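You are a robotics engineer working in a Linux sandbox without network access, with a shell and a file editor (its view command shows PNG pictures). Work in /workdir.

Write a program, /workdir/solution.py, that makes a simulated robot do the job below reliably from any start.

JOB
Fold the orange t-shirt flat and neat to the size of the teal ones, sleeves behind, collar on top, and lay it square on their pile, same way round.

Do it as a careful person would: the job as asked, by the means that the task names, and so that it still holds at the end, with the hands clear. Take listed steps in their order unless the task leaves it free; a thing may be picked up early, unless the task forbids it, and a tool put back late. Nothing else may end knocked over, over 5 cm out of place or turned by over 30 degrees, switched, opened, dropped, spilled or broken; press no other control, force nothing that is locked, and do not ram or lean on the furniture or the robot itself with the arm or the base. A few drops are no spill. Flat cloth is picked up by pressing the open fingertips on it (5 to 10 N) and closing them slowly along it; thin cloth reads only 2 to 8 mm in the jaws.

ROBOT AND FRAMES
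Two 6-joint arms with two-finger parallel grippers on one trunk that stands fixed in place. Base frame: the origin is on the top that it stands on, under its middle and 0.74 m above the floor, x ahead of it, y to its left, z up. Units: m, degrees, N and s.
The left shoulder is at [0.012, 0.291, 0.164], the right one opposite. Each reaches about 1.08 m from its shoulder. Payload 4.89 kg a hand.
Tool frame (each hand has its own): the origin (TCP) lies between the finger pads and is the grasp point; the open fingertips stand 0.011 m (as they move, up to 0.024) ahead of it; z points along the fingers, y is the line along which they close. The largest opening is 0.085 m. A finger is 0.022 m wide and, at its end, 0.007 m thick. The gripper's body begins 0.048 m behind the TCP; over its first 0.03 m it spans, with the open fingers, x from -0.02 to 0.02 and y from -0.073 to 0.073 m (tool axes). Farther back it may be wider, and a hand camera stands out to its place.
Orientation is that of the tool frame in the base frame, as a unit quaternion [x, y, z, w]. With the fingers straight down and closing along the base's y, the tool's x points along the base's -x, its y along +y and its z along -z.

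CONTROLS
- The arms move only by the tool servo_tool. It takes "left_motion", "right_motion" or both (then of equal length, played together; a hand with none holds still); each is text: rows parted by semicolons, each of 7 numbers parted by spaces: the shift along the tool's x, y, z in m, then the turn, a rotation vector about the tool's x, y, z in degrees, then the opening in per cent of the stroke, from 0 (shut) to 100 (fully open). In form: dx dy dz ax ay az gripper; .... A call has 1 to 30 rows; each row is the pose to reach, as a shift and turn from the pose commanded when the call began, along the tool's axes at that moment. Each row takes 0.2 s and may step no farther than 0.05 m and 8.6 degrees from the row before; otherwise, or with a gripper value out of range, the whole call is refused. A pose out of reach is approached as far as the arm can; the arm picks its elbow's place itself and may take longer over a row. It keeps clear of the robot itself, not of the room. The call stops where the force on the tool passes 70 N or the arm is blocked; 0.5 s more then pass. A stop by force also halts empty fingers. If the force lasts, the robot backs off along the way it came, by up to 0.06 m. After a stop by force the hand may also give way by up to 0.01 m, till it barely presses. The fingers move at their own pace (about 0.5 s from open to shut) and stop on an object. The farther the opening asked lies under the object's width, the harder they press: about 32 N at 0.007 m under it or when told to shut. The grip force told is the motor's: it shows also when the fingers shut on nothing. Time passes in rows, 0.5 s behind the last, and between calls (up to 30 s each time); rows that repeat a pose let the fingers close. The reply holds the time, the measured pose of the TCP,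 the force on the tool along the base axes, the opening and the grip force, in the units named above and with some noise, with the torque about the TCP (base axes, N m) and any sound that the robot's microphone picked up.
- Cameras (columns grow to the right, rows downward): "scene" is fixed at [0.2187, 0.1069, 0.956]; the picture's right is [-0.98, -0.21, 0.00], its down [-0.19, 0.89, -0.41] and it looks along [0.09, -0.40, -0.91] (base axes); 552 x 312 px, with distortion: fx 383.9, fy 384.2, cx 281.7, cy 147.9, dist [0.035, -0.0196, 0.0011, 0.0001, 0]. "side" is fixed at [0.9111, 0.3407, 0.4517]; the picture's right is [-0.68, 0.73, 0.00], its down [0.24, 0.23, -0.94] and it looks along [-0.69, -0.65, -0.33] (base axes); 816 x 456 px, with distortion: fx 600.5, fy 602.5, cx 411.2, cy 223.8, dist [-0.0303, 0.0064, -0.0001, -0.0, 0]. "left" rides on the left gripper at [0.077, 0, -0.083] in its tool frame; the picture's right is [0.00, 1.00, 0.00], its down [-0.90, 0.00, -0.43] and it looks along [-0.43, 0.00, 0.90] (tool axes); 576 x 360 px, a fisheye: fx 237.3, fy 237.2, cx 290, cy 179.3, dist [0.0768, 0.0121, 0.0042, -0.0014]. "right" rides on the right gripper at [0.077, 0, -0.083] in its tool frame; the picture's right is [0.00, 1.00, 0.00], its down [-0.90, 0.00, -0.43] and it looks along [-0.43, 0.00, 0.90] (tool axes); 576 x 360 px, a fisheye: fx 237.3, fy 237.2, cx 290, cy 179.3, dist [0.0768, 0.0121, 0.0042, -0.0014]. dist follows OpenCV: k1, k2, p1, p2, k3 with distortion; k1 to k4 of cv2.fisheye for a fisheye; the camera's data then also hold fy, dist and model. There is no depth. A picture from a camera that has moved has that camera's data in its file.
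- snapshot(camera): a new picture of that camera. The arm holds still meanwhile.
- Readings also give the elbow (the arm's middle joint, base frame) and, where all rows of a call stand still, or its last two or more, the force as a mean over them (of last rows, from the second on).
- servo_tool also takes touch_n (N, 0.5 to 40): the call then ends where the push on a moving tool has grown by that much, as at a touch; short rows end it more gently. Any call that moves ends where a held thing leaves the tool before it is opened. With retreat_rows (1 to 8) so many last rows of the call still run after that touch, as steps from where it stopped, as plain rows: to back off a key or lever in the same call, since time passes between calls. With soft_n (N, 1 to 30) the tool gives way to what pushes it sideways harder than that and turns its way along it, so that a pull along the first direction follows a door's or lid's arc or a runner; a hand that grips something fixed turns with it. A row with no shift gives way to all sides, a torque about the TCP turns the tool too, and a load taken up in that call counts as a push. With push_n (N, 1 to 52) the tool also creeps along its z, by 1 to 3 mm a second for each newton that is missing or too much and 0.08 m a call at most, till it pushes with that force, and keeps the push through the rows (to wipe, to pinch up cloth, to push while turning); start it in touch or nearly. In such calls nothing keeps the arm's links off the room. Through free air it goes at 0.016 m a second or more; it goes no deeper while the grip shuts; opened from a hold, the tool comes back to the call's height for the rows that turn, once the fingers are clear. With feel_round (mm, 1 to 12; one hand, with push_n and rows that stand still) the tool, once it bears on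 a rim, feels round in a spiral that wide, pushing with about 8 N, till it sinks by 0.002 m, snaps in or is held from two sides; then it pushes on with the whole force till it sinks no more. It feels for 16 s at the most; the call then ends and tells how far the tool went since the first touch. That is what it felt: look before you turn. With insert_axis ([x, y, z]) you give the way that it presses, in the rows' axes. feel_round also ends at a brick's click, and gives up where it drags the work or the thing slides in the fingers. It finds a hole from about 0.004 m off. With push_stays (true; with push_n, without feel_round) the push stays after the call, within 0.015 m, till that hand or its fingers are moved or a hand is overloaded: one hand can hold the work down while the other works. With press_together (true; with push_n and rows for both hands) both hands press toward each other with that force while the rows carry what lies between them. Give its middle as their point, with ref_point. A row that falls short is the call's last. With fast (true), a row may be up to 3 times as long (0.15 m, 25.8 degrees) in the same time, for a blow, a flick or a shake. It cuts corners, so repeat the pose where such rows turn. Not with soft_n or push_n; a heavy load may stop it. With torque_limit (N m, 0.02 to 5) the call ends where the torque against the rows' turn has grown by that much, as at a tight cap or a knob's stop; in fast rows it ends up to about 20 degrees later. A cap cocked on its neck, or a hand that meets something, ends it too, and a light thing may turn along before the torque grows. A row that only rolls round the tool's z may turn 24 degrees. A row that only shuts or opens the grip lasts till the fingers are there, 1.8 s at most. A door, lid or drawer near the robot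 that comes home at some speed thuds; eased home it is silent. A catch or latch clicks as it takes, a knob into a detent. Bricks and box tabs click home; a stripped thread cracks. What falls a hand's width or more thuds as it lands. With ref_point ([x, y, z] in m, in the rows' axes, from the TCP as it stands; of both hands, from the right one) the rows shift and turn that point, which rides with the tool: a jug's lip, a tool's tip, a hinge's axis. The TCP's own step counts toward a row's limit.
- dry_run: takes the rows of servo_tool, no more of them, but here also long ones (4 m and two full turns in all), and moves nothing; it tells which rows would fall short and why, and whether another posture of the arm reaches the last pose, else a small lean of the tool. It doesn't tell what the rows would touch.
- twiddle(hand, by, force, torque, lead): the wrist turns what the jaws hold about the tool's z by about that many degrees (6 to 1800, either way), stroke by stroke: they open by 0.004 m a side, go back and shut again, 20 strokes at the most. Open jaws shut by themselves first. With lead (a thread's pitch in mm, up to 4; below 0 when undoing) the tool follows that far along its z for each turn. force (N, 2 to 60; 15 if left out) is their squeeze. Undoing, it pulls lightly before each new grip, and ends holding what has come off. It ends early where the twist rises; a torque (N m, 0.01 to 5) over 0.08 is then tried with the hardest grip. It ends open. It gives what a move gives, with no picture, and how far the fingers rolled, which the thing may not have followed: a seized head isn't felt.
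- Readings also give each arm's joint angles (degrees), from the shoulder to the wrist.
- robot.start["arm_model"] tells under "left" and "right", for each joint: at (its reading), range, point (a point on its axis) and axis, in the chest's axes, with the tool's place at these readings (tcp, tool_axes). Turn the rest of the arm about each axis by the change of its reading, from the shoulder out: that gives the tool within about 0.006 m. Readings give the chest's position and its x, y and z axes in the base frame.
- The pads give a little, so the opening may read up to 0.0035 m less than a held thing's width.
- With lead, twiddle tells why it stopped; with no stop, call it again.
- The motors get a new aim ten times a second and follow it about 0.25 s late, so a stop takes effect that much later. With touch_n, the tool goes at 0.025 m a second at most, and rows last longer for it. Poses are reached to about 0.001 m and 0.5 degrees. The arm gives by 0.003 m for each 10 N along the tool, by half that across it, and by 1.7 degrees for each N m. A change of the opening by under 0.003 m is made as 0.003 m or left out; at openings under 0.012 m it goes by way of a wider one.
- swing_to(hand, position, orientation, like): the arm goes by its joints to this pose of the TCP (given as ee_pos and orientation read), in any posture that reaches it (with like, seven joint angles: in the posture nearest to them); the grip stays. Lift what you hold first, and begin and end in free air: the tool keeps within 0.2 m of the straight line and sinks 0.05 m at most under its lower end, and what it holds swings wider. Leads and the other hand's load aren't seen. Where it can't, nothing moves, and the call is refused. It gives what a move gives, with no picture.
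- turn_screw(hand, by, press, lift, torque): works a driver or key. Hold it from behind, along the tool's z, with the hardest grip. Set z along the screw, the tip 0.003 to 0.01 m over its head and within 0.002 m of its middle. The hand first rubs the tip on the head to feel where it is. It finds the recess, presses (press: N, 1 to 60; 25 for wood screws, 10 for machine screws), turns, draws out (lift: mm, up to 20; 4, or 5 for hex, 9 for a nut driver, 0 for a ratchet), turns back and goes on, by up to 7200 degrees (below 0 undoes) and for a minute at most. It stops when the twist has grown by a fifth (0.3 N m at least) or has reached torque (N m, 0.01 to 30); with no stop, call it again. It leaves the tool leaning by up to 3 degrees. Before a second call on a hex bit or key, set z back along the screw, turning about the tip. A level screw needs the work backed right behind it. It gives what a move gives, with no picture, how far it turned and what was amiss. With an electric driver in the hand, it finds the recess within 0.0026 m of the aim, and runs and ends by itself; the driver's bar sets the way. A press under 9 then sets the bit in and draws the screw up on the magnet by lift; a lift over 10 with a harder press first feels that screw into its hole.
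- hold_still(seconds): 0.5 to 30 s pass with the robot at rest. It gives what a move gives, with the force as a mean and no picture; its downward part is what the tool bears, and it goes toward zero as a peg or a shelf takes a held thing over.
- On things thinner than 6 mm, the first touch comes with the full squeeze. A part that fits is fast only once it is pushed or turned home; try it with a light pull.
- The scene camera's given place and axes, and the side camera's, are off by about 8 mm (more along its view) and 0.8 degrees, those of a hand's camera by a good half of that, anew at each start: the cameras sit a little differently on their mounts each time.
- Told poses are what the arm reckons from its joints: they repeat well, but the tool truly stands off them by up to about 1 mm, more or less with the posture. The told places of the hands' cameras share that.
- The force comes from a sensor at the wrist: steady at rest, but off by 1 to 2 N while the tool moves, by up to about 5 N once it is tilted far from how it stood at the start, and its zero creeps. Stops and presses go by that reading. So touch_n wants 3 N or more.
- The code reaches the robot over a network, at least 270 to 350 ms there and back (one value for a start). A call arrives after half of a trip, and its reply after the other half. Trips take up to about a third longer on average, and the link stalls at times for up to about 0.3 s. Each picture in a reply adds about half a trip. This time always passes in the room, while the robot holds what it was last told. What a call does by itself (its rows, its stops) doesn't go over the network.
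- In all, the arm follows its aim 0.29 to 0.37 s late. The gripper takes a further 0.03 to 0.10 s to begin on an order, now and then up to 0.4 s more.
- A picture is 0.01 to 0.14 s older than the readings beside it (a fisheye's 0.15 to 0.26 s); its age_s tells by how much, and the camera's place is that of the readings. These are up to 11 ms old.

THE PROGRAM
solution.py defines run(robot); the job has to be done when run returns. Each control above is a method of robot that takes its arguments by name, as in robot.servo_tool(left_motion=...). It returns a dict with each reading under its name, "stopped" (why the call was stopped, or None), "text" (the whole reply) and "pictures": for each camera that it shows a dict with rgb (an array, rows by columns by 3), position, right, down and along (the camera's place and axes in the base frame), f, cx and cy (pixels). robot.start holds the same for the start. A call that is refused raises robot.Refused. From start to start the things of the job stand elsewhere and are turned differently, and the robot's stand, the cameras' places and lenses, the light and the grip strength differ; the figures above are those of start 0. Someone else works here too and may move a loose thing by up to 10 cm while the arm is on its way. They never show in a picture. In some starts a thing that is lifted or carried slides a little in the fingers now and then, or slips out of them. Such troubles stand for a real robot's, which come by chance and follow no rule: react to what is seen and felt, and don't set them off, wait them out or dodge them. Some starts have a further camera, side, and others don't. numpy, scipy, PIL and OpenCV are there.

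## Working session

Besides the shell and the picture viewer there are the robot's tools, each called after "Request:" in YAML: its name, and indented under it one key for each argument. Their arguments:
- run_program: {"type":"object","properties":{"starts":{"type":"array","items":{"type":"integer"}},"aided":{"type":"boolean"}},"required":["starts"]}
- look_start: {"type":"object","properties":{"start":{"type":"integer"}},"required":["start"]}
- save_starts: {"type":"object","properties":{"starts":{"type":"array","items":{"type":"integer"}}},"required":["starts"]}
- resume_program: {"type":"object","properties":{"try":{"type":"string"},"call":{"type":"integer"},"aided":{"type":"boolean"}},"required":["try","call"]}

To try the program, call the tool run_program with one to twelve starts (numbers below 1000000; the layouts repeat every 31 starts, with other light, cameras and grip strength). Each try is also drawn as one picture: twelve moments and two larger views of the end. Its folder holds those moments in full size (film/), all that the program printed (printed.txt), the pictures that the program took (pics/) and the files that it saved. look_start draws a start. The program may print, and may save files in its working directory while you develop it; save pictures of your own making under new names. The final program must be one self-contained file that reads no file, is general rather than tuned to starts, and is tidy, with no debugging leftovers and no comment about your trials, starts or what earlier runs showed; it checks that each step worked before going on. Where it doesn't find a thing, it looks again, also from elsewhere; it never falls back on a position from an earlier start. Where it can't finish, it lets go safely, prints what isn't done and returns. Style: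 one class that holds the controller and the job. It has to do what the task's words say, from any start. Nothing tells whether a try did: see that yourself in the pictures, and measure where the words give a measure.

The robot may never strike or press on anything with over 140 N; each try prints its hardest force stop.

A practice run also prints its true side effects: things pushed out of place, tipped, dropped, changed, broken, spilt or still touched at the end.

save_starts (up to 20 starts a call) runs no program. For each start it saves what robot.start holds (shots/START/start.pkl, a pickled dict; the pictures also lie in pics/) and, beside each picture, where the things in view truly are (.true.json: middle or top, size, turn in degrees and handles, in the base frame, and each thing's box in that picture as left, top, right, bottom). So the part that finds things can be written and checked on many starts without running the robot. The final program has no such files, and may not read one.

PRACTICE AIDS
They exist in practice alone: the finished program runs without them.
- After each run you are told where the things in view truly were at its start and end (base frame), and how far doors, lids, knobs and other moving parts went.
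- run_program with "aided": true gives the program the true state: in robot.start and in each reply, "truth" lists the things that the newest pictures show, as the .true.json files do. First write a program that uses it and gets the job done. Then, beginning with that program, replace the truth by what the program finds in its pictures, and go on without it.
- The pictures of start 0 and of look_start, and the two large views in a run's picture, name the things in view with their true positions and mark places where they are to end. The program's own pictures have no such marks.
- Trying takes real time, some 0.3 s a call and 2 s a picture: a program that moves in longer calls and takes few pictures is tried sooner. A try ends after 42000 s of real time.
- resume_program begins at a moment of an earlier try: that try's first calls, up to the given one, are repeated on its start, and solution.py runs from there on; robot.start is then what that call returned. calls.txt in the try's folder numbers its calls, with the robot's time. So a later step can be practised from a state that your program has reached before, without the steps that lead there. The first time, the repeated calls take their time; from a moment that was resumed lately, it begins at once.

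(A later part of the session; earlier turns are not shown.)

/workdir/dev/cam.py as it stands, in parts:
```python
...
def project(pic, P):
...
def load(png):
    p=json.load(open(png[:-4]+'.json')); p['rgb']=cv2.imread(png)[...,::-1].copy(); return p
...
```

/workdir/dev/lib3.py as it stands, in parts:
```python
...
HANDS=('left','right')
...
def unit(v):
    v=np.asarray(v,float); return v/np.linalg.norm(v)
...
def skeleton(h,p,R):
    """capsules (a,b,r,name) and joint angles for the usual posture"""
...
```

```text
   truth c [0.253, -0.334, 0.054] top 0.076 cor [[0.401, -0.402], [0.331, -0.215], [0.135, -0.274], [0.188, -0.449]] own [[0.308, -0.241, 0.048], [0.325, -0.347, 0.05], [0.301, -0.313, 0.046], [0.314, -0.313, 0.052]] neck [0.374, -0.295, 0.043]
RESULT 6 top 0.076 cor [[-0.128, 0.091], [-0.122, -0.092], [0.077, 0.097], [0.096, -0.101]] neck [0.098, 0.009] own [[0.048, 0.078], [0.037, -0.029], [0.022, 0.011], [0.035, 0.007]]
PILE 0.282 -0.329 0.9659258262890683 0.25881904510252074

start 7: the program ran to its end; ended at 61 s after 41 calls; force stops 0; side effects: none; picture: runs/010_start7/film.png
truly, at the start (base frame, m): orange t-shirt middle [0.27, -0.126, 0.002], its own corners (two of the hem, then the upper outer ends) [[0.503, 0.039, 0.002], [0.188, 0.147, 0.002], [-0.006, -0.152, 0.003], [0.471, -0.316, 0.003]], the middle of its top edge [0.204, -0.318, 0.002], 100% lying open; folded teal t-shirt middle [0.424, 0.332, 0.031], turned 106.0 degrees; folded teal t-shirt middle [0.422, 0.335, 0.01], turned 104.0 degrees
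truly, at the end (base frame, m): orange t-shirt middle [0.329, 0.083, 0.027], its own corners (two of the hem, then the upper outer ends) [[0.421, 0.015, 0.008], [0.315, 0.157, 0.002], [0.262, 0.189, 0.001], [0.421, -0.03, 0.001]], the middle of its top edge [0.303, 0.12, 0.001], 23% lying open; folded teal t-shirt middle [0.424, 0.332, 0.031], turned 106.0 degrees; folded teal t-shirt middle [0.422, 0.335, 0.01], turned 104.0 degrees
ose is now
down      t=24 r=29 | 0.334 0.069 0.168 Fz=-0 w=0.0 g=30 | 0.315 -0.322 0.176 Fz=0 w=0.0 g=32
SHORT 0.085 []
STOPPED stopped in row 4 (right hand): the arm was blocked (upper arm on something outside); the commanded pose is now
   truth c [0.27, -0.126, 0.002] top 0.009 cor [[-0.006, -0.152], [0.471, -0.316], [0.503, 0.039], [0.188, 0.147]] own [[0.503, 0.039, 0.002], [0.188, 0.147, 0.002], [-0.006, -0.152, 0.003], [0.471, -0.316, 0.003]] neck [0.204, -0.318, 0.002]
   splay (10, 12)
   clear (0.042, 'w2-w2', 2) 6
pinch     t=40 r=107 | 0.230 -0.092 0.028 Fz=9 w=3.6 g=38 | 0.348 -0.092 0.028 Fz=11 w=3.6 g=39
   best (0.082, 'w2-w2') (0, 0, 0)
   clear (0.04, 'w2-w2', 0) 10
up        t=44 r=201 | 0.230 -0.090 0.307 Fz=-1 w=3.6 g=38 | 0.349 -0.091 0.306 Fz=-1 w=3.6 g=39
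   truth c [0.286, -0.091, 0.18] top 0.302 cor [[0.133, -0.12], [0.455, -0.134], [0.438, -0.08], [0.207, -0.023]] own [[0.398, -0.081, 0.117], [0.215, -0.069, 0.067], [0.179, -0.052, 0.085], [0.447, -0.126, 0.073]] neck [0.227, -0.089, 0.074]
   best (0.084, 'finger-finger') (0, 0, 0)
   best (0.084, 'finger-finger') (0, 0, 15)
SHORT 0.209 []
STOPPED stopped in row 9 (left hand): the arm was blocked; the commanded pose is now the measured one
   best (0.084, 'finger-finger') (0, 0, 20)
   best (0.084, 'finger-finger') (0, 0, 30)
   best (0.084, 'finger-finger') (0, 0, 40)
   best (0.084, 'finger-finger') (0, 0, 5)
   best (0.084, 'finger-finger') (0, 0, 5)
SHORT 0.444 []
STOPPED stopped in row 2 (left hand): the arm was blocked; the commanded pose is now the measured one
laid      t=51 r=371 | 0.294 0.118 0.316 Fz=-0 w=3.6 g=38 | 0.379 0.050 0.311 Fz=-1 w=3.6 g=38
   truth c [0.332, 0.084, 0.187] top 0.311 cor [[0.197, 0.146], [0.417, -0.048], [0.452, 0.0], [0.312, 0.184]] own [[0.414, 0.015, 0.12], [0.298, 0.145, 0.077], [0.273, 0.176, 0.093], [0.418, -0.037, 0.074]] neck [0.299, 0.128, 0.084]
SHORT 0.037 []
STOPPED stopped in row 3 (left hand): the arm was blocked (upper arm on something outside); the commanded pose is now 
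   truth c [0.329, 0.083, 0.027] top 0.085 cor [[0.196, 0.153], [0.39, -0.046], [0.457, 0.054], [0.27, 0.205]] own [[0.421, 0.015, 0.008], [0.315, 0.157, 0.002], [0.262, 0.189, 0.001], [0.421, -0.03, 0.001]] neck [0.303, 0.12, 0.001]
RESULT 7 top 0.085 cor [[0.045, 0.276], [0.137, 0.354], [0.183, 0.08], [0.269, 0.109]] neck [0.175, 0.17] own [[0.09, 0.304], [0.153, 0.138], [0.195, 0.093], [0.103, 0.347]]
PILE 0.424 0.332 -0.9612616959383189 -0.275637355816999

start 8: the program ran to its end; ended at 84 s after 41 calls; force stops 0; side effects: none; picture: runs/010_start8/film.png
truly, at the start (base frame, m): orange t-shirt middle [0.272, -0.075, 0.002], its own corners (two of the hem, then the upper outer ends) [[0.444, 0.152, 0.002], [0.111, 0.161, 0.002], [0.017, -0.183, 0.003], [0.521, -0.196, 0.003]], the middle of its top edge [0.267, -0.278, 0.002], 100% lying open; folded teal t-shirt middle [0.283, 0.284, 0.031], turned 88.0 degrees; folded teal t-shirt middle [0.285, 0.295, 0.01], turned 86.0 degrees
truly, at the end (base frame, m): orange t-shirt middle [0.263, 0.259, 0.064], its own corners (two of the hem, then the upper outer ends) [[0.22, 0.218, 0.043], [0.243, 0.357, 0.047], [0.216, 0.262, 0.045], [0.248, 0.269, 0.048]], the middle of its top edge [0.194, 0.266, 0.043], 23% lying open; folded teal t-shirt middle [0.283, 0.284, 0.031], turned 88.0 degrees; folded teal t-shirt middle [0.285, 0.295, 0.01], turned 86.0 degrees
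, -0.283, 0.002]
pinch     t=36 r=533 | 0.307 0.126 0.027 Fz=5 w=2.9 g=42 | 0.311 -0.253 0.026 Fz=2 w=3.1 g=42
down      t=41 r=654 | 0.304 0.127 0.030 Fz=6 w=2.9 g=42 | 0.307 -0.254 0.029 Fz=3 w=3.1 g=42
   truth c [0.373, -0.083, 0.007] top 0.025 cor [[0.269, 0.133], [0.292, -0.274], [0.464, -0.273], [0.466, 0.149]] own [[0.4, 0.149, 0.002], [0.313, 0.141, 0.002], [0.413, -0.198, 0.005], [0.318, -0.193, 0.003]] neck [0.375, -0.28, 0.002]
SHORT 0.033 []
STOPPED stopped in row 4 (left hand): the arm was blocked; the commanded pose is now the measured one
   splay (7, 9)
   clear (0.043, 'w2-w2', 2) 6
pinch     t=64 r=969 | 0.299 -0.055 0.029 Fz=9 w=7.3 g=7 | 0.447 -0.054 0.029 Fz=10 w=8.3 g=12
   best (0.083, 'w2-w2') (0, 0, 0)
   clear (0.042, 'w2-w2', 0) 10
up        t=67 r=1028 | 0.297 -0.055 0.307 Fz=0 w=6.8 g=4 | 0.447 -0.053 0.306 Fz=-1 w=8.1 g=10
   truth c [0.372, -0.053, 0.192] top 0.305 cor [[0.265, -0.082], [0.461, -0.083], [0.456, -0.022], [0.305, 0.003]] own [[0.402, -0.046, 0.098], [0.297, -0.034, 0.095], [0.386, -0.071, 0.126], [0.366, -0.025, 0.139]] neck [0.381, -0.085, 0.076]
   best (0.113, 'w3-w3') (0, 0, 0)
   best (0.113, 'w3-w3') (0, 0, 15)
   best (0.061, 'upper-finger') (0, 0, 20)
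   best (0.047, 'shoulder-finger') (0, 0, 30)
   best (0.093, 'shoulder-finger') (0, 0, 40)
   best (0.113, 'w3-w3') (0, 0, 45)
   best (0.113, 'w3-w3') (0, 0, 45)
   clear (0.045, 'shoulder-finger', 10) 21
SHORT 0.290 []
STOPPED stopped in row 9 (left hand): the arm was blocked (upper arm on something outside); the commanded pose is now 
laid      t=76 r=1193 | 0.224 0.349 0.309 Fz=-2 w=4.4 g=42 | 0.217 0.199 0.310 Fz=-0 w=7.5 g=9
   truth c [0.215, 0.273, 0.195] top 0.308 cor [[0.155, 0.193], [0.234, 0.181], [0.274, 0.352], [0.192, 0.381]] own [[0.219, 0.235, 0.1], [0.237, 0.359, 0.097], [0.211, 0.263, 0.123], [0.242, 0.267, 0.139]] neck [0.201, 0.266, 0.079]
SHORT 0.226 []
STOPPED stopped in row 5 (left hand): the arm was blocked (upper arm on something outside); the commanded pose is now 
   truth c [0.263, 0.259, 0.064] top 0.103 cor [[0.16, 0.202], [0.321, 0.162], [0.366, 0.324], [0.203, 0.38]] own [[0.22, 0.218, 0.043], [0.243, 0.357, 0.047], [0.216, 0.262, 0.045], [0.248, 0.269, 0.048]] neck [0.194, 0.266, 0.043]
RESULT 8 top 0.103 cor [[-0.082, -0.043], [-0.042, 0.121], [0.083, -0.093], [0.12, 0.086]] neck [0.088, 0.021] own [[0.061, 0.068], [0.043, -0.072], [0.066, 0.024], [0.034, 0.016]]
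PILE 0.283 0.284 -0.9993908270190958 0.03489949670250114

start 9: the program ran to its end; ended at 87 s after 41 calls; force stops 0; side effects: none; picture: runs/010_start9/film.png
truly, at the start (base frame, m): orange t-shirt middle [0.284, -0.086, 0.002], its own corners (two of the hem, then the upper outer ends) [[0.422, 0.163, 0.002], [0.091, 0.124, 0.002], [0.047, -0.229, 0.003], [0.548, -0.171, 0.003]], the middle of its top edge [0.307, -0.288, 0.002], 100% lying open; folded teal t-shirt middle [0.329, 0.274, 0.031], turned 114.0 degrees; folded teal t-shirt middle [0.327, 0.283, 0.01], turned 111.0 degrees
truly, at the end (base frame, m): orange t-shirt middle [0.4, 0.093, 0.029], its own corners (two of the hem, then the upper outer ends) [[0.398, 0.071, 0.002], [0.356, 0.108, 0.004], [0.381, 0.047, 0.001], [0.386, 0.109, 0.001]], the middle of its top edge [0.35, 0.048, 0.002], 19% lying open; folded teal t-shirt middle [0.329, 0.274, 0.031], turned 114.0 degrees; folded teal t-shirt middle [0.327, 0.283, 0.01], turned 111.0 degrees
5
   clear (0.049, 'right:w2-upper', 3) 10
   truth c [0.37, -0.125, 0.007] top 0.022 cor [[0.27, 0.094], [0.292, -0.317], [0.467, -0.313], [0.455, 0.109]] own [[0.386, 0.106, 0.002], [0.312, 0.099, 0.001], [0.425, -0.237, 0.005], [0.313, -0.234, 0.001]] neck [0.378, -0.322, 0.002]
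   splay (9, 11)
   clear (0.041, 'w2-w2', 2) 6
pinch     t=68 r=1027 | 0.305 -0.096 0.029 Fz=9 w=8.4 g=12 | 0.438 -0.097 0.028 Fz=9 w=8.8 g=10
   best (0.083, 'w3-elbow') (0, 0, 0)
   clear (0.041, 'w2-w2', 0) 10
up        t=71 r=1089 | 0.305 -0.096 0.307 Fz=0 w=8.0 g=10 | 0.438 -0.095 0.307 Fz=-0 w=8.8 g=9
   truth c [0.374, -0.095, 0.201] top 0.314 cor [[0.289, -0.1], [0.386, -0.151], [0.45, -0.083], [0.33, -0.026]] own [[0.388, -0.071, 0.107], [0.346, -0.073, 0.115], [0.399, -0.116, 0.14], [0.354, -0.062, 0.147]] neck [0.372, -0.143, 0.089]
   best (0.095, 'finger-finger') (0, 0, 0)
   best (0.095, 'finger-finger') (0, 0, 15)
SHORT 0.173 []
STOPPED stopped in row 8 (left hand): the arm was blocked (upper arm on something outside); the commanded pose is now 
   best (0.044, 'left:mast-elbow') (0, 0, 30)
   best (0.045, 'left:finger-shoulder') (-12, 0, 30)
   best (0.068, 'left:finger-shoulder') (0, 0, 40)
   best (0.095, 'finger-finger') (0, 0, 40)
   best (0.095, 'finger-finger') (0, 0, 40)
   clear (0.04, 'left:finger-shoulder', 10) 21
SHORT 0.375 []
STOPPED stopped in row 2 (left hand): the arm was blocked; the commanded pose is now the measured one
laid      t=79 r=1218 | 0.334 0.100 0.316 Fz=-1 w=7.6 g=9 | 0.427 0.026 0.310 Fz=-0 w=8.4 g=8
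   truth c [0.379, 0.064, 0.206] top 0.319 cor [[0.313, 0.086], [0.399, -0.011], [0.443, 0.029], [0.375, 0.146]] own [[0.394, 0.07, 0.109], [0.368, 0.098, 0.123], [0.373, 0.049, 0.137], [0.389, 0.11, 0.149]] neck [0.35, 0.049, 0.09]
SHORT 0.059 []
STOPPED stopped in row 3 (left hand): the arm was blocked (upper arm on something outside); the commanded pose is now 
SHORT 0.185 []
STOPPED stopped in row 3 (left hand): the arm was blocked; the commanded pose is now the measured one
   truth c [0.4, 0.093, 0.029] top 0.069 cor [[0.301, 0.06], [0.407, -0.025], [0.511, 0.106], [0.355, 0.18]] own [[0.398, 0.071, 0.002], [0.356, 0.108, 0.004], [0.381, 0.047, 0.001], [0.386, 0.109, 0.001]] neck [0.35, 0.048, 0.002]
RESULT 9 top 0.069 cor [[-0.098, 0.228], [0.014, 0.096], [0.05, 0.305], [0.113, 0.184]] neck [0.073, 0.215] own [[0.02, 0.214], [0.043, 0.163], [0.045, 0.229], [0.015, 0.174]]
PILE 0.329 0.274 -0.9135454576426009 -0.4067366430758002

start 10: the program ran to its end; ended at 82 s after 41 calls; force stops 0; side effects: none; picture: runs/010_start10/film.png
truly, at the start (base frame, m): orange t-shirt middle [0.247, -0.108, 0.002], its own corners (two of the hem, then the upper outer ends) [[0.435, 0.107, 0.002], [0.103, 0.138, 0.002], [-0.014, -0.199, 0.003], [0.488, -0.245, 0.003]], the middle of its top edge [0.229, -0.31, 0.002], 100% lying open; folded teal t-shirt middle [0.372, 0.305, 0.031], turned 112.0 degrees; folded teal t-shirt middle [0.37, 0.312, 0.01], turned 109.0 degrees
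truly, at the end (base frame, m): orange t-shirt middle [0.378, 0.119, 0.03], its own corners (two of the hem, then the upper outer ends) [[0.41, 0.102, 0.001], [0.371, 0.156, 0.001], [0.394, 0.094, 0.004], [0.393, 0.137, 0.001]], the middle of its top edge [0.38, 0.097, 0.001], 18% lying open; folded teal t-shirt middle [0.372, 0.305, 0.031], turned 112.0 degrees; folded teal t-shirt middle [0.37, 0.312, 0.01], turned 109.0 degrees
237], [0.486, -0.306], [0.483, 0.112]] own [[0.423, 0.114, 0.002], [0.225, 0.111, 0.003], [0.144, -0.237, 0.002], [0.345, -0.227, 0.007]] neck [0.398, -0.318, 0.002]
pinch     t=34 r=470 | 0.297 0.091 0.027 Fz=2 w=3.1 g=44 | 0.305 -0.288 0.027 Fz=3 w=2.8 g=45
down      t=39 r=589 | 0.294 0.091 0.029 Fz=3 w=3.1 g=45 | 0.303 -0.289 0.029 Fz=5 w=2.8 g=45
   truth c [0.369, -0.121, 0.007] top 0.025 cor [[0.277, 0.106], [0.288, -0.31], [0.46, -0.311], [0.464, 0.11]] own [[0.397, 0.11, 0.002], [0.334, 0.107, 0.001], [0.402, -0.235, 0.005], [0.313, -0.231, 0.001]] neck [0.371, -0.317, 0.003]
   splay (11, 13)
   clear (0.043, 'w2-w2', 2) 6
pinch     t=62 r=903 | 0.314 -0.092 0.029 Fz=9 w=8.4 g=16 | 0.432 -0.090 0.030 Fz=9 w=6.7 g=38
   best (0.082, 'finger-finger') (0, 0, 0)
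   clear (0.042, 'w2-w2', 0) 10
up        t=65 r=969 | 0.312 -0.090 0.306 Fz=-0 w=8.1 g=13 | 0.431 -0.091 0.306 Fz=-0 w=6.7 g=37
   truth c [0.372, -0.09, 0.202] top 0.313 cor [[0.299, -0.122], [0.448, -0.145], [0.458, -0.086], [0.334, -0.018]] own [[0.39, -0.064, 0.115], [0.341, -0.052, 0.121], [0.391, -0.089, 0.145], [0.353, -0.052, 0.135]] neck [0.374, -0.101, 0.082]
   best (0.082, 'finger-finger') (0, 0, 0)
   best (0.082, 'finger-finger') (0, 0, 15)
SHORT 0.148 []
STOPPED stopped in row 9 (left hand): the arm was blocked; the commanded pose is now the measured one
   best (0.073, 'left:mast-elbow') (0, 0, 20)
   best (0.072, 'left:finger-shoulder') (0, 0, 30)
   best (0.082, 'finger-finger') (0, 0, 40)
   best (0.082, 'finger-finger') (0, 0, 20)
   best (0.082, 'finger-finger') (0, 0, 20)
SHORT 0.363 []
STOPPED stopped in row 3 (left hand): the arm was blocked; the commanded pose is now the measured one
laid      t=73 r=1122 | 0.347 0.149 0.315 Fz=-1 w=7.6 g=12 | 0.414 0.073 0.310 Fz=-0 w=6.4 g=37
   truth c [0.377, 0.112, 0.207] top 0.32 cor [[0.315, 0.142], [0.378, 0.021], [0.435, 0.054], [0.395, 0.192]] own [[0.401, 0.12, 0.118], [0.387, 0.158, 0.128], [0.381, 0.101, 0.143], [0.394, 0.155, 0.139]] neck [0.358, 0.107, 0.087]
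   truth c [0.378, 0.119, 0.03] top 0.079 cor [[0.276, 0.127], [0.387, -0.002], [0.475, 0.141], [0.331, 0.214]] own [[0.41, 0.102, 0.001], [0.371, 0.156, 0.001], [0.394, 0.094, 0.004], [0.393, 0.137, 0.001]] neck [0.38, 0.097, 0.001]
RESULT 10 top 0.079 cor [[-0.034, 0.191], [0.072, 0.069], [0.101, 0.29], [0.156, 0.129]] neck [0.071, 0.196] own [[0.041, 0.202], [0.057, 0.138], [0.059, 0.204], [0.043, 0.164]]
PILE 0.372 0.305 -0.9271838545667874 -0.374606593415912

start 11: the program ran to its end; ended at 85 s after 41 calls; force stops 0; side effects: none; picture: runs/010_start11/film.png
truly, at the start (base frame, m): orange t-shirt middle [0.233, -0.059, 0.002], its own corners (two of the hem, then the upper outer ends) [[0.405, 0.168, 0.002], [0.073, 0.177, 0.002], [-0.022, -0.167, 0.003], [0.482, -0.18, 0.003]], the middle of its top edge [0.228, -0.262, 0.002], 100% lying open; folded teal t-shirt middle [0.346, 0.378, 0.031], turned 79.0 degrees; folded teal t-shirt middle [0.349, 0.39, 0.01], turned 76.0 degrees
truly, at the end (base frame, m): orange t-shirt middle [0.352, 0.372, 0.057], its own corners (two of the hem, then the upper outer ends) [[0.277, 0.342, 0.054], [0.295, 0.411, 0.056], [0.287, 0.342, 0.063], [0.301, 0.402, 0.046]], the middle of its top edge [0.234, 0.4, 0.043], 30% lying open; folded teal t-shirt middle [0.346, 0.378, 0.031], turned 79.0 degrees; folded teal t-shirt middle [0.349, 0.39, 0.01], turned 76.0 degrees
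 shift [-0.    -0.001  0.   ]
   yc -0.042285610893554856 -0.042285610893554856
laid      t=23 r=369 | 0.486 0.150 0.026 Fz=3 w=3.6 g=27 | 0.483 -0.235 0.027 Fz=-0 w=3.6 g=27
   truth c [0.362, -0.064, 0.004] top 0.019 cor [[0.226, 0.166], [0.143, -0.182], [0.485, -0.252], [0.484, 0.166]] own [[0.422, 0.169, 0.002], [0.226, 0.166, 0.003], [0.143, -0.182, 0.002], [0.348, -0.173, 0.007]] neck [0.397, -0.264, 0.002]
pinch     t=38 r=644 | 0.299 0.145 0.027 Fz=2 w=3.1 g=27 | 0.305 -0.235 0.026 Fz=2 w=4.3 g=6
down      t=43 r=735 | 0.295 0.146 0.030 Fz=4 w=3.1 g=27 | 0.302 -0.235 0.030 Fz=1 w=4.3 g=6
   truth c [0.373, -0.06, 0.007] top 0.021 cor [[0.275, 0.161], [0.292, -0.251], [0.466, -0.249], [0.46, 0.173]] own [[0.392, 0.172, 0.002], [0.301, 0.158, 0.002], [0.43, -0.174, 0.005], [0.318, -0.173, 0.002]] neck [0.378, -0.257, 0.002]
   splay (10, 12)
   clear (0.042, 'w2-w2', 2) 6
pinch     t=63 r=1051 | 0.316 -0.032 0.030 Fz=9 w=6.7 g=9 | 0.431 -0.031 0.029 Fz=9 w=6.7 g=17
   best (0.082, 'finger-finger') (0, 0, 0)
   clear (0.04, 'w2-w2', 0) 10
up        t=66 r=1112 | 0.313 -0.032 0.306 Fz=-2 w=6.5 g=9 | 0.434 -0.031 0.307 Fz=-1 w=6.5 g=17
   truth c [0.377, -0.029, 0.193] top 0.303 cor [[0.334, 0.036], [0.3, -0.072], [0.454, -0.069], [0.459, 0.019]] own [[0.409, -0.008, 0.093], [0.36, -0.01, 0.111], [0.419, -0.039, 0.145], [0.362, 0.007, 0.132]] neck [0.372, -0.053, 0.073]
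   best (0.082, 'finger-finger') (0, 0, 0)
   best (0.082, 'finger-finger') (0, 0, 15)
   best (0.069, 'upper-finger') (0, 0, 20)
   best (0.057, 'shoulder-finger') (0, 0, 30)
   best (0.082, 'finger-finger') (0, 0, 40)
   best (0.082, 'finger-finger') (0, 0, 45)
   best (0.082, 'finger-finger') (0, 0, 45)
laid      t=77 r=1300 | 0.468 0.414 0.080 Fz=0 w=4.3 g=27 | 0.446 0.297 0.080 Fz=0 w=4.8 g=27
   truth c [0.353, 0.371, 0.058] top 0.081 cor [[0.233, 0.293], [0.427, 0.273], [0.452, 0.439], [0.264, 0.491]] own [[0.279, 0.342, 0.055], [0.296, 0.41, 0.057], [0.289, 0.342, 0.064], [0.301, 0.402, 0.046]] neck [0.235, 0.4, 0.042]
   truth c [0.352, 0.372, 0.057] top 0.079 cor [[0.232, 0.294], [0.427, 0.271], [0.462, 0.437], [0.263, 0.492]] own [[0.277, 0.342, 0.054], [0.295, 0.411, 0.056], [0.287, 0.342, 0.063], [0.301, 0.402, 0.046]] neck [0.234, 0.4, 0.043]
RESULT 11 top 0.079 cor [[-0.103, -0.08], [-0.1, 0.09], [0.096, 0.104], [0.103, -0.096]] neck [0.114, -0.0] own [[0.061, 0.049], [0.056, -0.023], [0.051, 0.047], [0.049, -0.015]]
PILE 0.346 0.378 -0.981627183447664 0.19080899537654497
```

```bash
cd /workdir && grep -h "STOPPED" runs/010_start*/printed.txt | sort | uniq -c | sort -rn | head -5 | cut -c1-120; head -c 900 runs/010_start7/calls.txt; echo; head -8 runs/010_start7/printed.txt | cut -c1-200
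```

```text
      4 STOPPED stopped in row 2 (left hand): the arm was blocked; the commanded pose is now the measured one
      3 STOPPED stopped in row 3 (left hand): the arm was blocked; the commanded pose is now the measured one
      3 STOPPED stopped in row 3 (left hand): the arm was blocked (upper arm on something outside); the commanded pose i
      2 STOPPED stopped in row 9 (left hand): the arm was blocked; the commanded pose is now the measured one
      2 STOPPED stopped in row 5 (right hand): the arm was blocked (upper arm on something outside); the commanded pose 
1 3.1 s servo_tool
2 3.4 s snapshot
3 4.0 s snapshot
4 4.5 s snapshot
5 6.5 s servo_tool
6 6.9 s snapshot
7 7.4 s snapshot
8 8.8 s servo_tool
9 10.8 s servo_tool
10 11.2 s snapshot
11 11.7 s snapshot
12 13.2 s servo_tool
13 16.0 s servo_tool
14 16.3 s snapshot
15 16.8 s snapshot
16 19.2 s servo_tool
17 22.5 s servo_tool
18 23.7 s servo_tool
19 25.3 s servo_tool
20 25.7 s snapshot
21 26.2 s snapshot
22 28.9 s servo_tool
23 29.2 s snapshot
24 33.5 s servo_tool
25 36.6 s servo_tool
26 40.5 s servo_tool
27 43.6 s servo_tool
28 44.0 s snapshot
29 44.5 s snapshot
30 45.0 s snapshot
31 48.6 s servo_tool
32 49.0 s snapshot
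33 49.5 s snapshot
34 51.1 s servo_tool
35 51.5 s snapshot
36 52.0 s snapshot
37 54.4 s servo_tool
38 56.8 s servo_tool
39 59.3 s servo_tool
40 59.6 s snapshot
41 60.2 s snapshot

variant 7 {'g': 0.06, 'sp': (10, 12), 'd': 5, 'op': 55, 'vs': 0.084, 't1': 27, 'end': 0.113, 'sweep': 0.015}
SHORT 0.074 []
STOPPED stopped in row 5 (right hand): the arm was blocked (upper arm on something outside); the commanded pose is now
SHORT 0.215 []
STOPPED stopped in row 2 (right hand): the arm was blocked (upper arm on something outside); the commanded pose is now
STOPPED stopped in row 5 (right hand): the arm was blocked (upper arm on something outside); the commanded pose is now
pinch     t=11 r=14 | 0.407 0.099 0.231 Fz=0 w=31.5 g=0 | 0.313 -0.285 0.226 Fz=0 w=32.5 g=0
   shift [0. 0. 0.]
```

View /workdir/runs/010_start9/film.png

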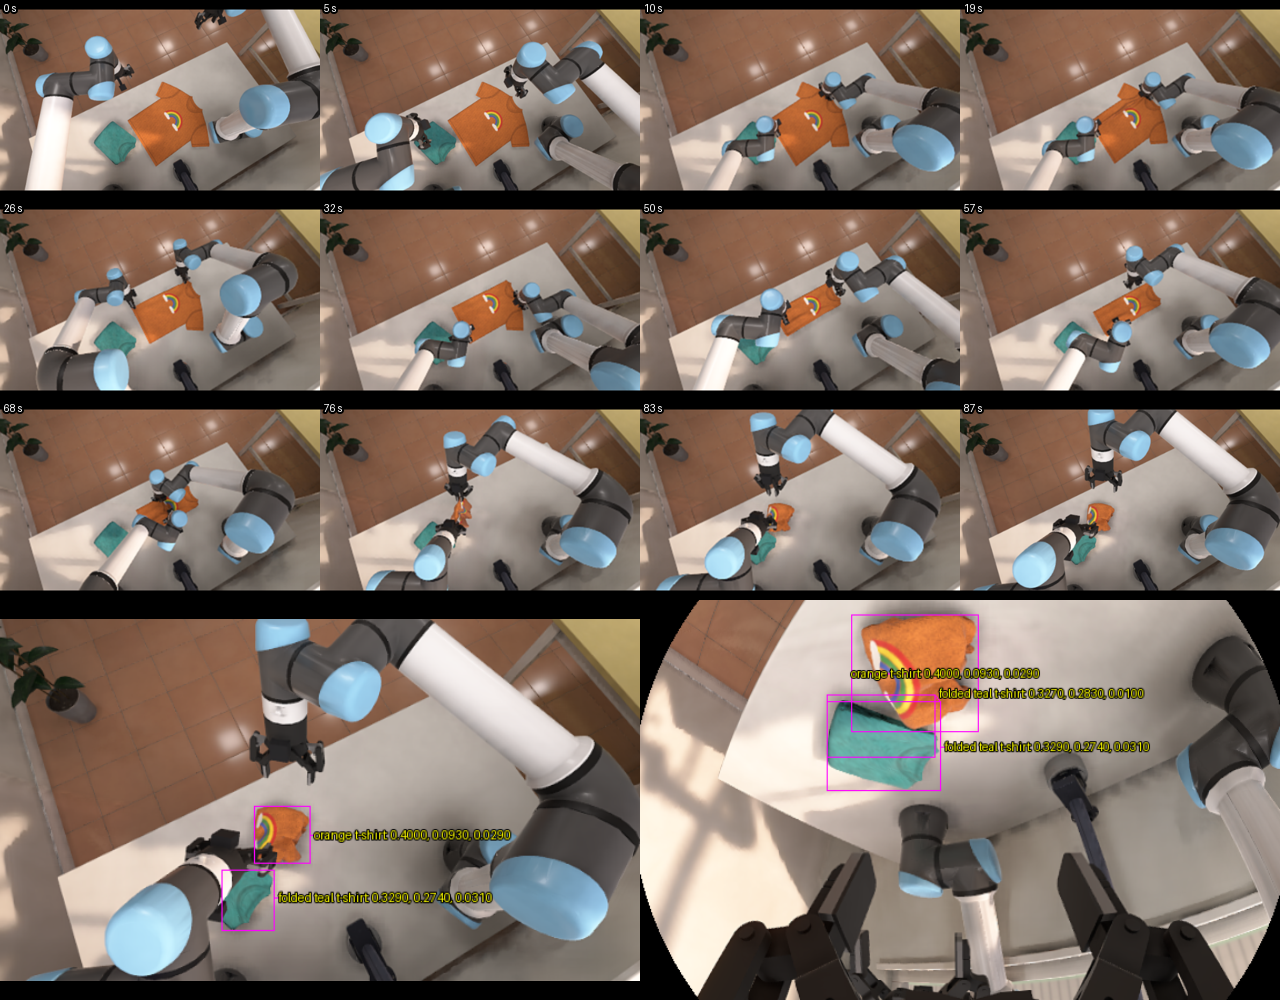

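```bash
cd /workdir && cat > dev/elb.py <<'E'
import sys,glob,json; sys.path.insert(0,'dev')
from lib3 import *
def pose(j):
    p=json.load(open(j)); r,d,a=(np.array(p[k]) for k in ('right','down','along'))
    x=unit(-0.9*d-0.43*a); z=np.cross(x,r); R=Rot.from_matrix(np.column_stack([x,r,z]))
    return np.array(p['position'])-R.apply([0.077,0,-0.083]),R
def back(h,p,R):
    S=skeleton(h,p,R)
    if S is None: return (9,'')
    return min((round(min(c[0][0],c[1][0])-c[2],3),c[3],round(float((c[0] if c[0][0]<c[1][0] else c[1])[2]),2)) for c in S[0][2:5])
if __name__=='__main__':
  for n in sys.argv[2:]:
    d=f'runs/{sys.argv[1]}_start{n}'; out=[]
    for j in sorted(glob.glob(d+'/pics/*[tT].json')):
        h=j.split('_')[-1][:-5]
        if h in HANDS:
            b=back(h,*pose(j))
            if b[0]<-0.15: out.append('%s:%.3f/%.2f'%(j.split('/')[-1][:5],b[0],b[2]))
    print(n,'BLOCKED' if 'blocked' in open(d+'/printed.txt').read() else 'ok',*out)
E
python dev/elb.py 010 0 1 2 3 4 5 6 7 8 9 10 11; python dev/elb.py 009 17 8 6
```

```text
0 BLOCKED 002_l:-0.176/0.56 003_r:-0.178/0.56 018_r:-0.182/0.55 029_l:-0.233/0.53 044_l:-0.225/0.48 051_l:-0.224/0.50
1 BLOCKED 002_l:-0.178/0.56 003_r:-0.177/0.56 007_r:-0.247/0.52 018_r:-0.180/0.55 029_l:-0.184/0.54 051_l:-0.187/0.54
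2 ok 002_l:-0.178/0.56 003_r:-0.177/0.56 017_l:-0.175/0.56 029_r:-0.274/0.48 036_l:-0.151/0.58 051_r:-0.274/0.48
3 ok 002_l:-0.177/0.56 003_r:-0.177/0.56 007_r:-0.202/0.54 018_r:-0.180/0.55 030_l:-0.159/0.56 052_l:-0.163/0.55
4 ok 002_l:-0.179/0.56 003_r:-0.177/0.56 016_l:-0.171/0.56 028_r:-0.249/0.50 041_r:-0.212/0.51 050_r:-0.247/0.50
5 BLOCKED 002_l:-0.177/0.56 003_r:-0.178/0.56 016_l:-0.167/0.57 028_l:-0.231/0.51 035_l:-0.152/0.58 040_l:-0.226/0.55 043_l:-0.230/0.54 049_l:-0.225/0.54
6 ok 002_l:-0.179/0.56 003_r:-0.178/0.56 006_l:-0.222/0.53 017_l:-0.182/0.55 029_r:-0.265/0.49 036_l:-0.165/0.58 051_r:-0.264/0.50
7 BLOCKED 002_l:-0.178/0.56 003_r:-0.178/0.56 007_r:-0.228/0.52 012_r:-0.228/0.52 017_r:-0.196/0.54 024_r:-0.229/0.52 039_l:-0.226/0.55 042_l:-0.230/0.54
8 BLOCKED 002_l:-0.178/0.56 003_r:-0.177/0.56 007_r:-0.166/0.56 018_r:-0.179/0.55 030_l:-0.224/0.54 045_l:-0.230/0.49 051_l:-0.233/0.50
9 BLOCKED 002_l:-0.178/0.56 003_r:-0.178/0.56 018_r:-0.187/0.54 029_l:-0.209/0.55 041_l:-0.225/0.55 044_l:-0.226/0.55 050_l:-0.232/0.54
10 BLOCKED 002_l:-0.178/0.56 003_r:-0.178/0.56 007_r:-0.216/0.53 018_r:-0.183/0.55 027_r:-0.151/0.57 029_l:-0.173/0.56 041_l:-0.225/0.54 044_l:-0.225/0.54 050_l:-0.171/0.56
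11 ok 002_l:-0.177/0.56 003_r:-0.178/0.56 006_l:-0.151/0.58 007_r:-0.204/0.55 017_r:-0.173/0.56 028_l:-0.213/0.53 050_l:-0.210/0.53
17 ok 003_r:-0.246/0.51 012_r:-0.176/0.55
8 ok 003_r:-0.173/0.56 012_r:-0.171/0.56
6 ok 002_l:-0.228/0.53 010_l:-0.176/0.55
```

```bash
cd /workdir && python - <<'E'
import cv2,numpy as np,glob
ims=[]
for n in (0,1,3,5,7,8,9,10,11,12,13,14,15,16,17,18,19):
    f=f'shots/{n}/pics/000_side.png'
    im=cv2.imread(f)
    if im is None: continue
    im=cv2.resize(im,(400,224),interpolation=cv2.INTER_AREA); cv2.putText(im,str(n),(5,20),0,0.7,(0,255,255),2); ims.append(im)
ims=ims[:12]
cv2.imwrite('dev/a.png',np.vstack([np.hstack(ims[i:i+4]) for i in range(0,12,4)]))
E
```

```text
(no output)
```

View /workdir/dev/a.png

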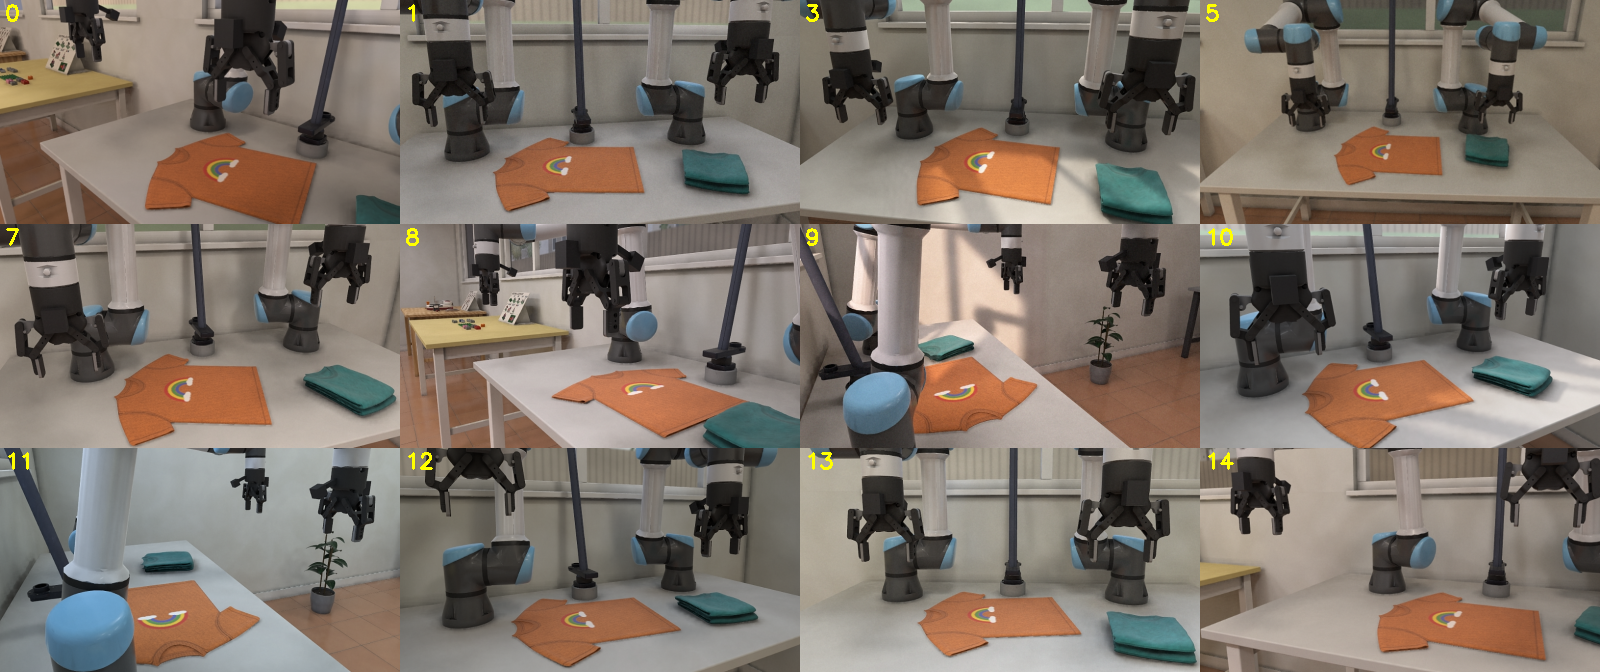

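```bash
cd /workdir && cat > dev/fin.py <<'E'
import sys,re; sys.path.insert(0,'dev')
from cam import *
# usage: fin.py run starts...  -> final packet in the pile frame, pile outline drawn
ims=[]; res=0.001; H=0.16
for n in sys.argv[2:]:
    d=f'runs/{sys.argv[1]}_start{n}'; m=re.search(r'PILE (\S+) (\S+) (\S+) (\S+)',open(d+'/printed.txt').read())
    if not m: continue
    c=np.array([float(m[1]),float(m[2]),0.062]); u=np.array([float(m[3]),float(m[4]),0]); v=np.cross([0,0,1],u)
    f=sorted(glob.glob(d+'/pics/*_left.png')+glob.glob(d+'/pics/*_right.png'))[-1]; p=load(f)
    a=np.arange(H,-H,-res); A,B=np.meshgrid(a,a,indexing='ij')
    U,V=project(p,c+A[...,None]*u+B[...,None]*v); im=cv2.remap(p['rgb'],U.astype(np.float32),V.astype(np.float32),cv2.INTER_CUBIC)
    cv2.rectangle(im,(int((H-0.0945)/res),int((H-0.1145)/res)),(int((H+0.0945)/res),int((H+0.1145)/res)),(0,0,255),1)
    cv2.putText(im,n,(5,20),0,0.7,(255,255,0),2); ims.append(im)
cols=min(4,len(ims))
while len(ims)%cols: ims.append(ims[0]*0)
cv2.imwrite('dev/a.png',np.vstack([np.hstack(ims[i:i+cols]) for i in range(0,len(ims),cols)])[...,::-1])
E
python dev/fin.py 010 1 3 11 2 4 6; cp dev/a.png dev/b.png; python - <<'E'
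import cv2,numpy as np,glob
ims=[]
for n in (1,3,11,2,4,6):
    fs=sorted(glob.glob(f'/workdir/runs/010_start{n}/pics/*_side.png'))
    if len(fs)>1: im=cv2.resize(cv2.imread(fs[-1]),(426,240),interpolation=cv2.INTER_AREA); cv2.putText(im,str(n),(5,20),0,0.7,(0,255,255),2); ims.append(im)
while len(ims)%3: ims.append(ims[0]*0)
a=np.vstack([np.hstack(ims[i:i+3]) for i in range(0,len(ims),3)]); b=cv2.imread('/workdir/dev/b.png')[:,:1278]
cv2.imwrite('/workdir/dev/a.png',np.vstack([b,a]))
E
```

```text
(no output)
```

View /workdir/dev/a.png

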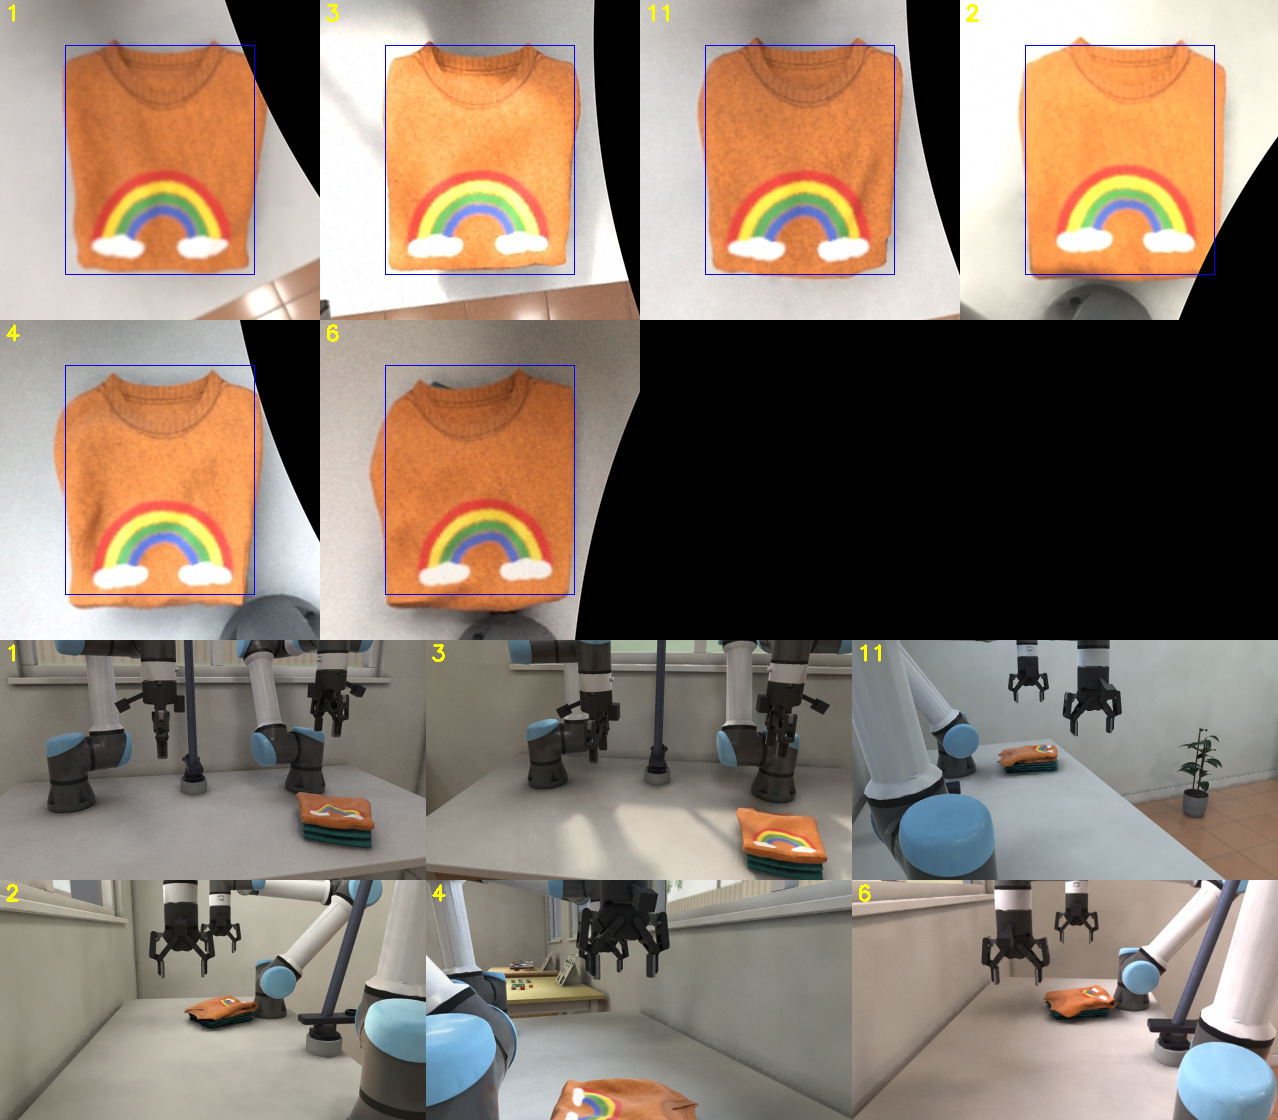

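```bash
cd /workdir && ls runs/010_start3/pics | grep -v png | head -12 | tr '\n' ' '; python - <<'E'
import pickle,numpy as np,cv2
from scipy.spatial.transform import Rotation as Rot
ims=[]
for n in range(0,20):
    st=pickle.load(open(f'shots/{n}/start.pkl','rb'))
    for h in ('left',):
        p=st['pictures'][h]; R=Rot.from_quat(st[h+'_orientation']).inv()
        if n<8: print(n,np.round(R.apply(np.array(p['position'])-st[h+'_ee_pos']),4),np.round(R.apply(p['along']),3),p['rgb'].shape,[round(p[k],1) for k in ('f','cx','cy')],sorted(st['pictures']) if n<3 else '')
print([sorted(pickle.load(open(f'shots/{n}/start.pkl','rb'))['pictures']).count('side') for n in range(20)])
print(list(p.keys()))
for n in (0,1,3,9,11,6):
    im=cv2.imread(f'runs/010_start{n}/pics/002_left.png'); ims.append(cv2.resize(im,(480,300),interpolation=cv2.INTER_AREA))
cv2.imwrite('dev/a.png',np.vstack([np.hstack(ims[i:i+3]) for i in (0,3)]))
E
```

```text
000_left.json 000_right.json 000_scene.json 000_side.json 002_left.json 003_right.json 004_scene.json 006_left.json 007_right.json 012_left.json 013_right.json 017_left.json 0 [ 0.0766 -0.0006 -0.0827] [-0.43  -0.     0.903] (360, 576, 3) [237.3, 290.0, 179.3] ['left', 'right', 'scene', 'side']
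1 [ 0.077  -0.0004 -0.0827] [-0.43  -0.002  0.903] (360, 576, 3) [237.3, 290.0, 179.3] ['left', 'right', 'scene', 'side']
2 [ 0.0768 -0.0007 -0.0827] [-0.429 -0.002  0.903] (360, 576, 3) [237.3, 290.0, 179.3] ['left', 'right', 'scene', 'side']
3 [ 0.0766 -0.0003 -0.083 ] [-0.43  -0.     0.903] (360, 576, 3) [237.3, 290.0, 179.3] 
4 [ 0.0769 -0.0006 -0.0828] [-0.431 -0.001  0.902] (360, 576, 3) [237.3, 290.0, 179.3] 
5 [ 0.0769 -0.0006 -0.0828] [-0.432  0.     0.902] (360, 576, 3) [237.3, 290.0, 179.3] 
6 [ 0.0769 -0.0006 -0.0828] [-0.43   0.     0.903] (360, 576, 3) [237.3, 290.0, 179.3] 
7 [ 0.0766 -0.0006 -0.0829] [-0.43   0.     0.903] (360, 576, 3) [237.3, 290.0, 179.3] 
[1, 1, 1, 1, 1, 1, 1, 1, 1, 1, 1, 1, 1, 1, 1, 1, 1, 1, 1, 1]
['position', 'right', 'down', 'along', 'f', 'cx', 'cy', 'fy', 'dist', 'model', 'age_s', 'rgb']
```

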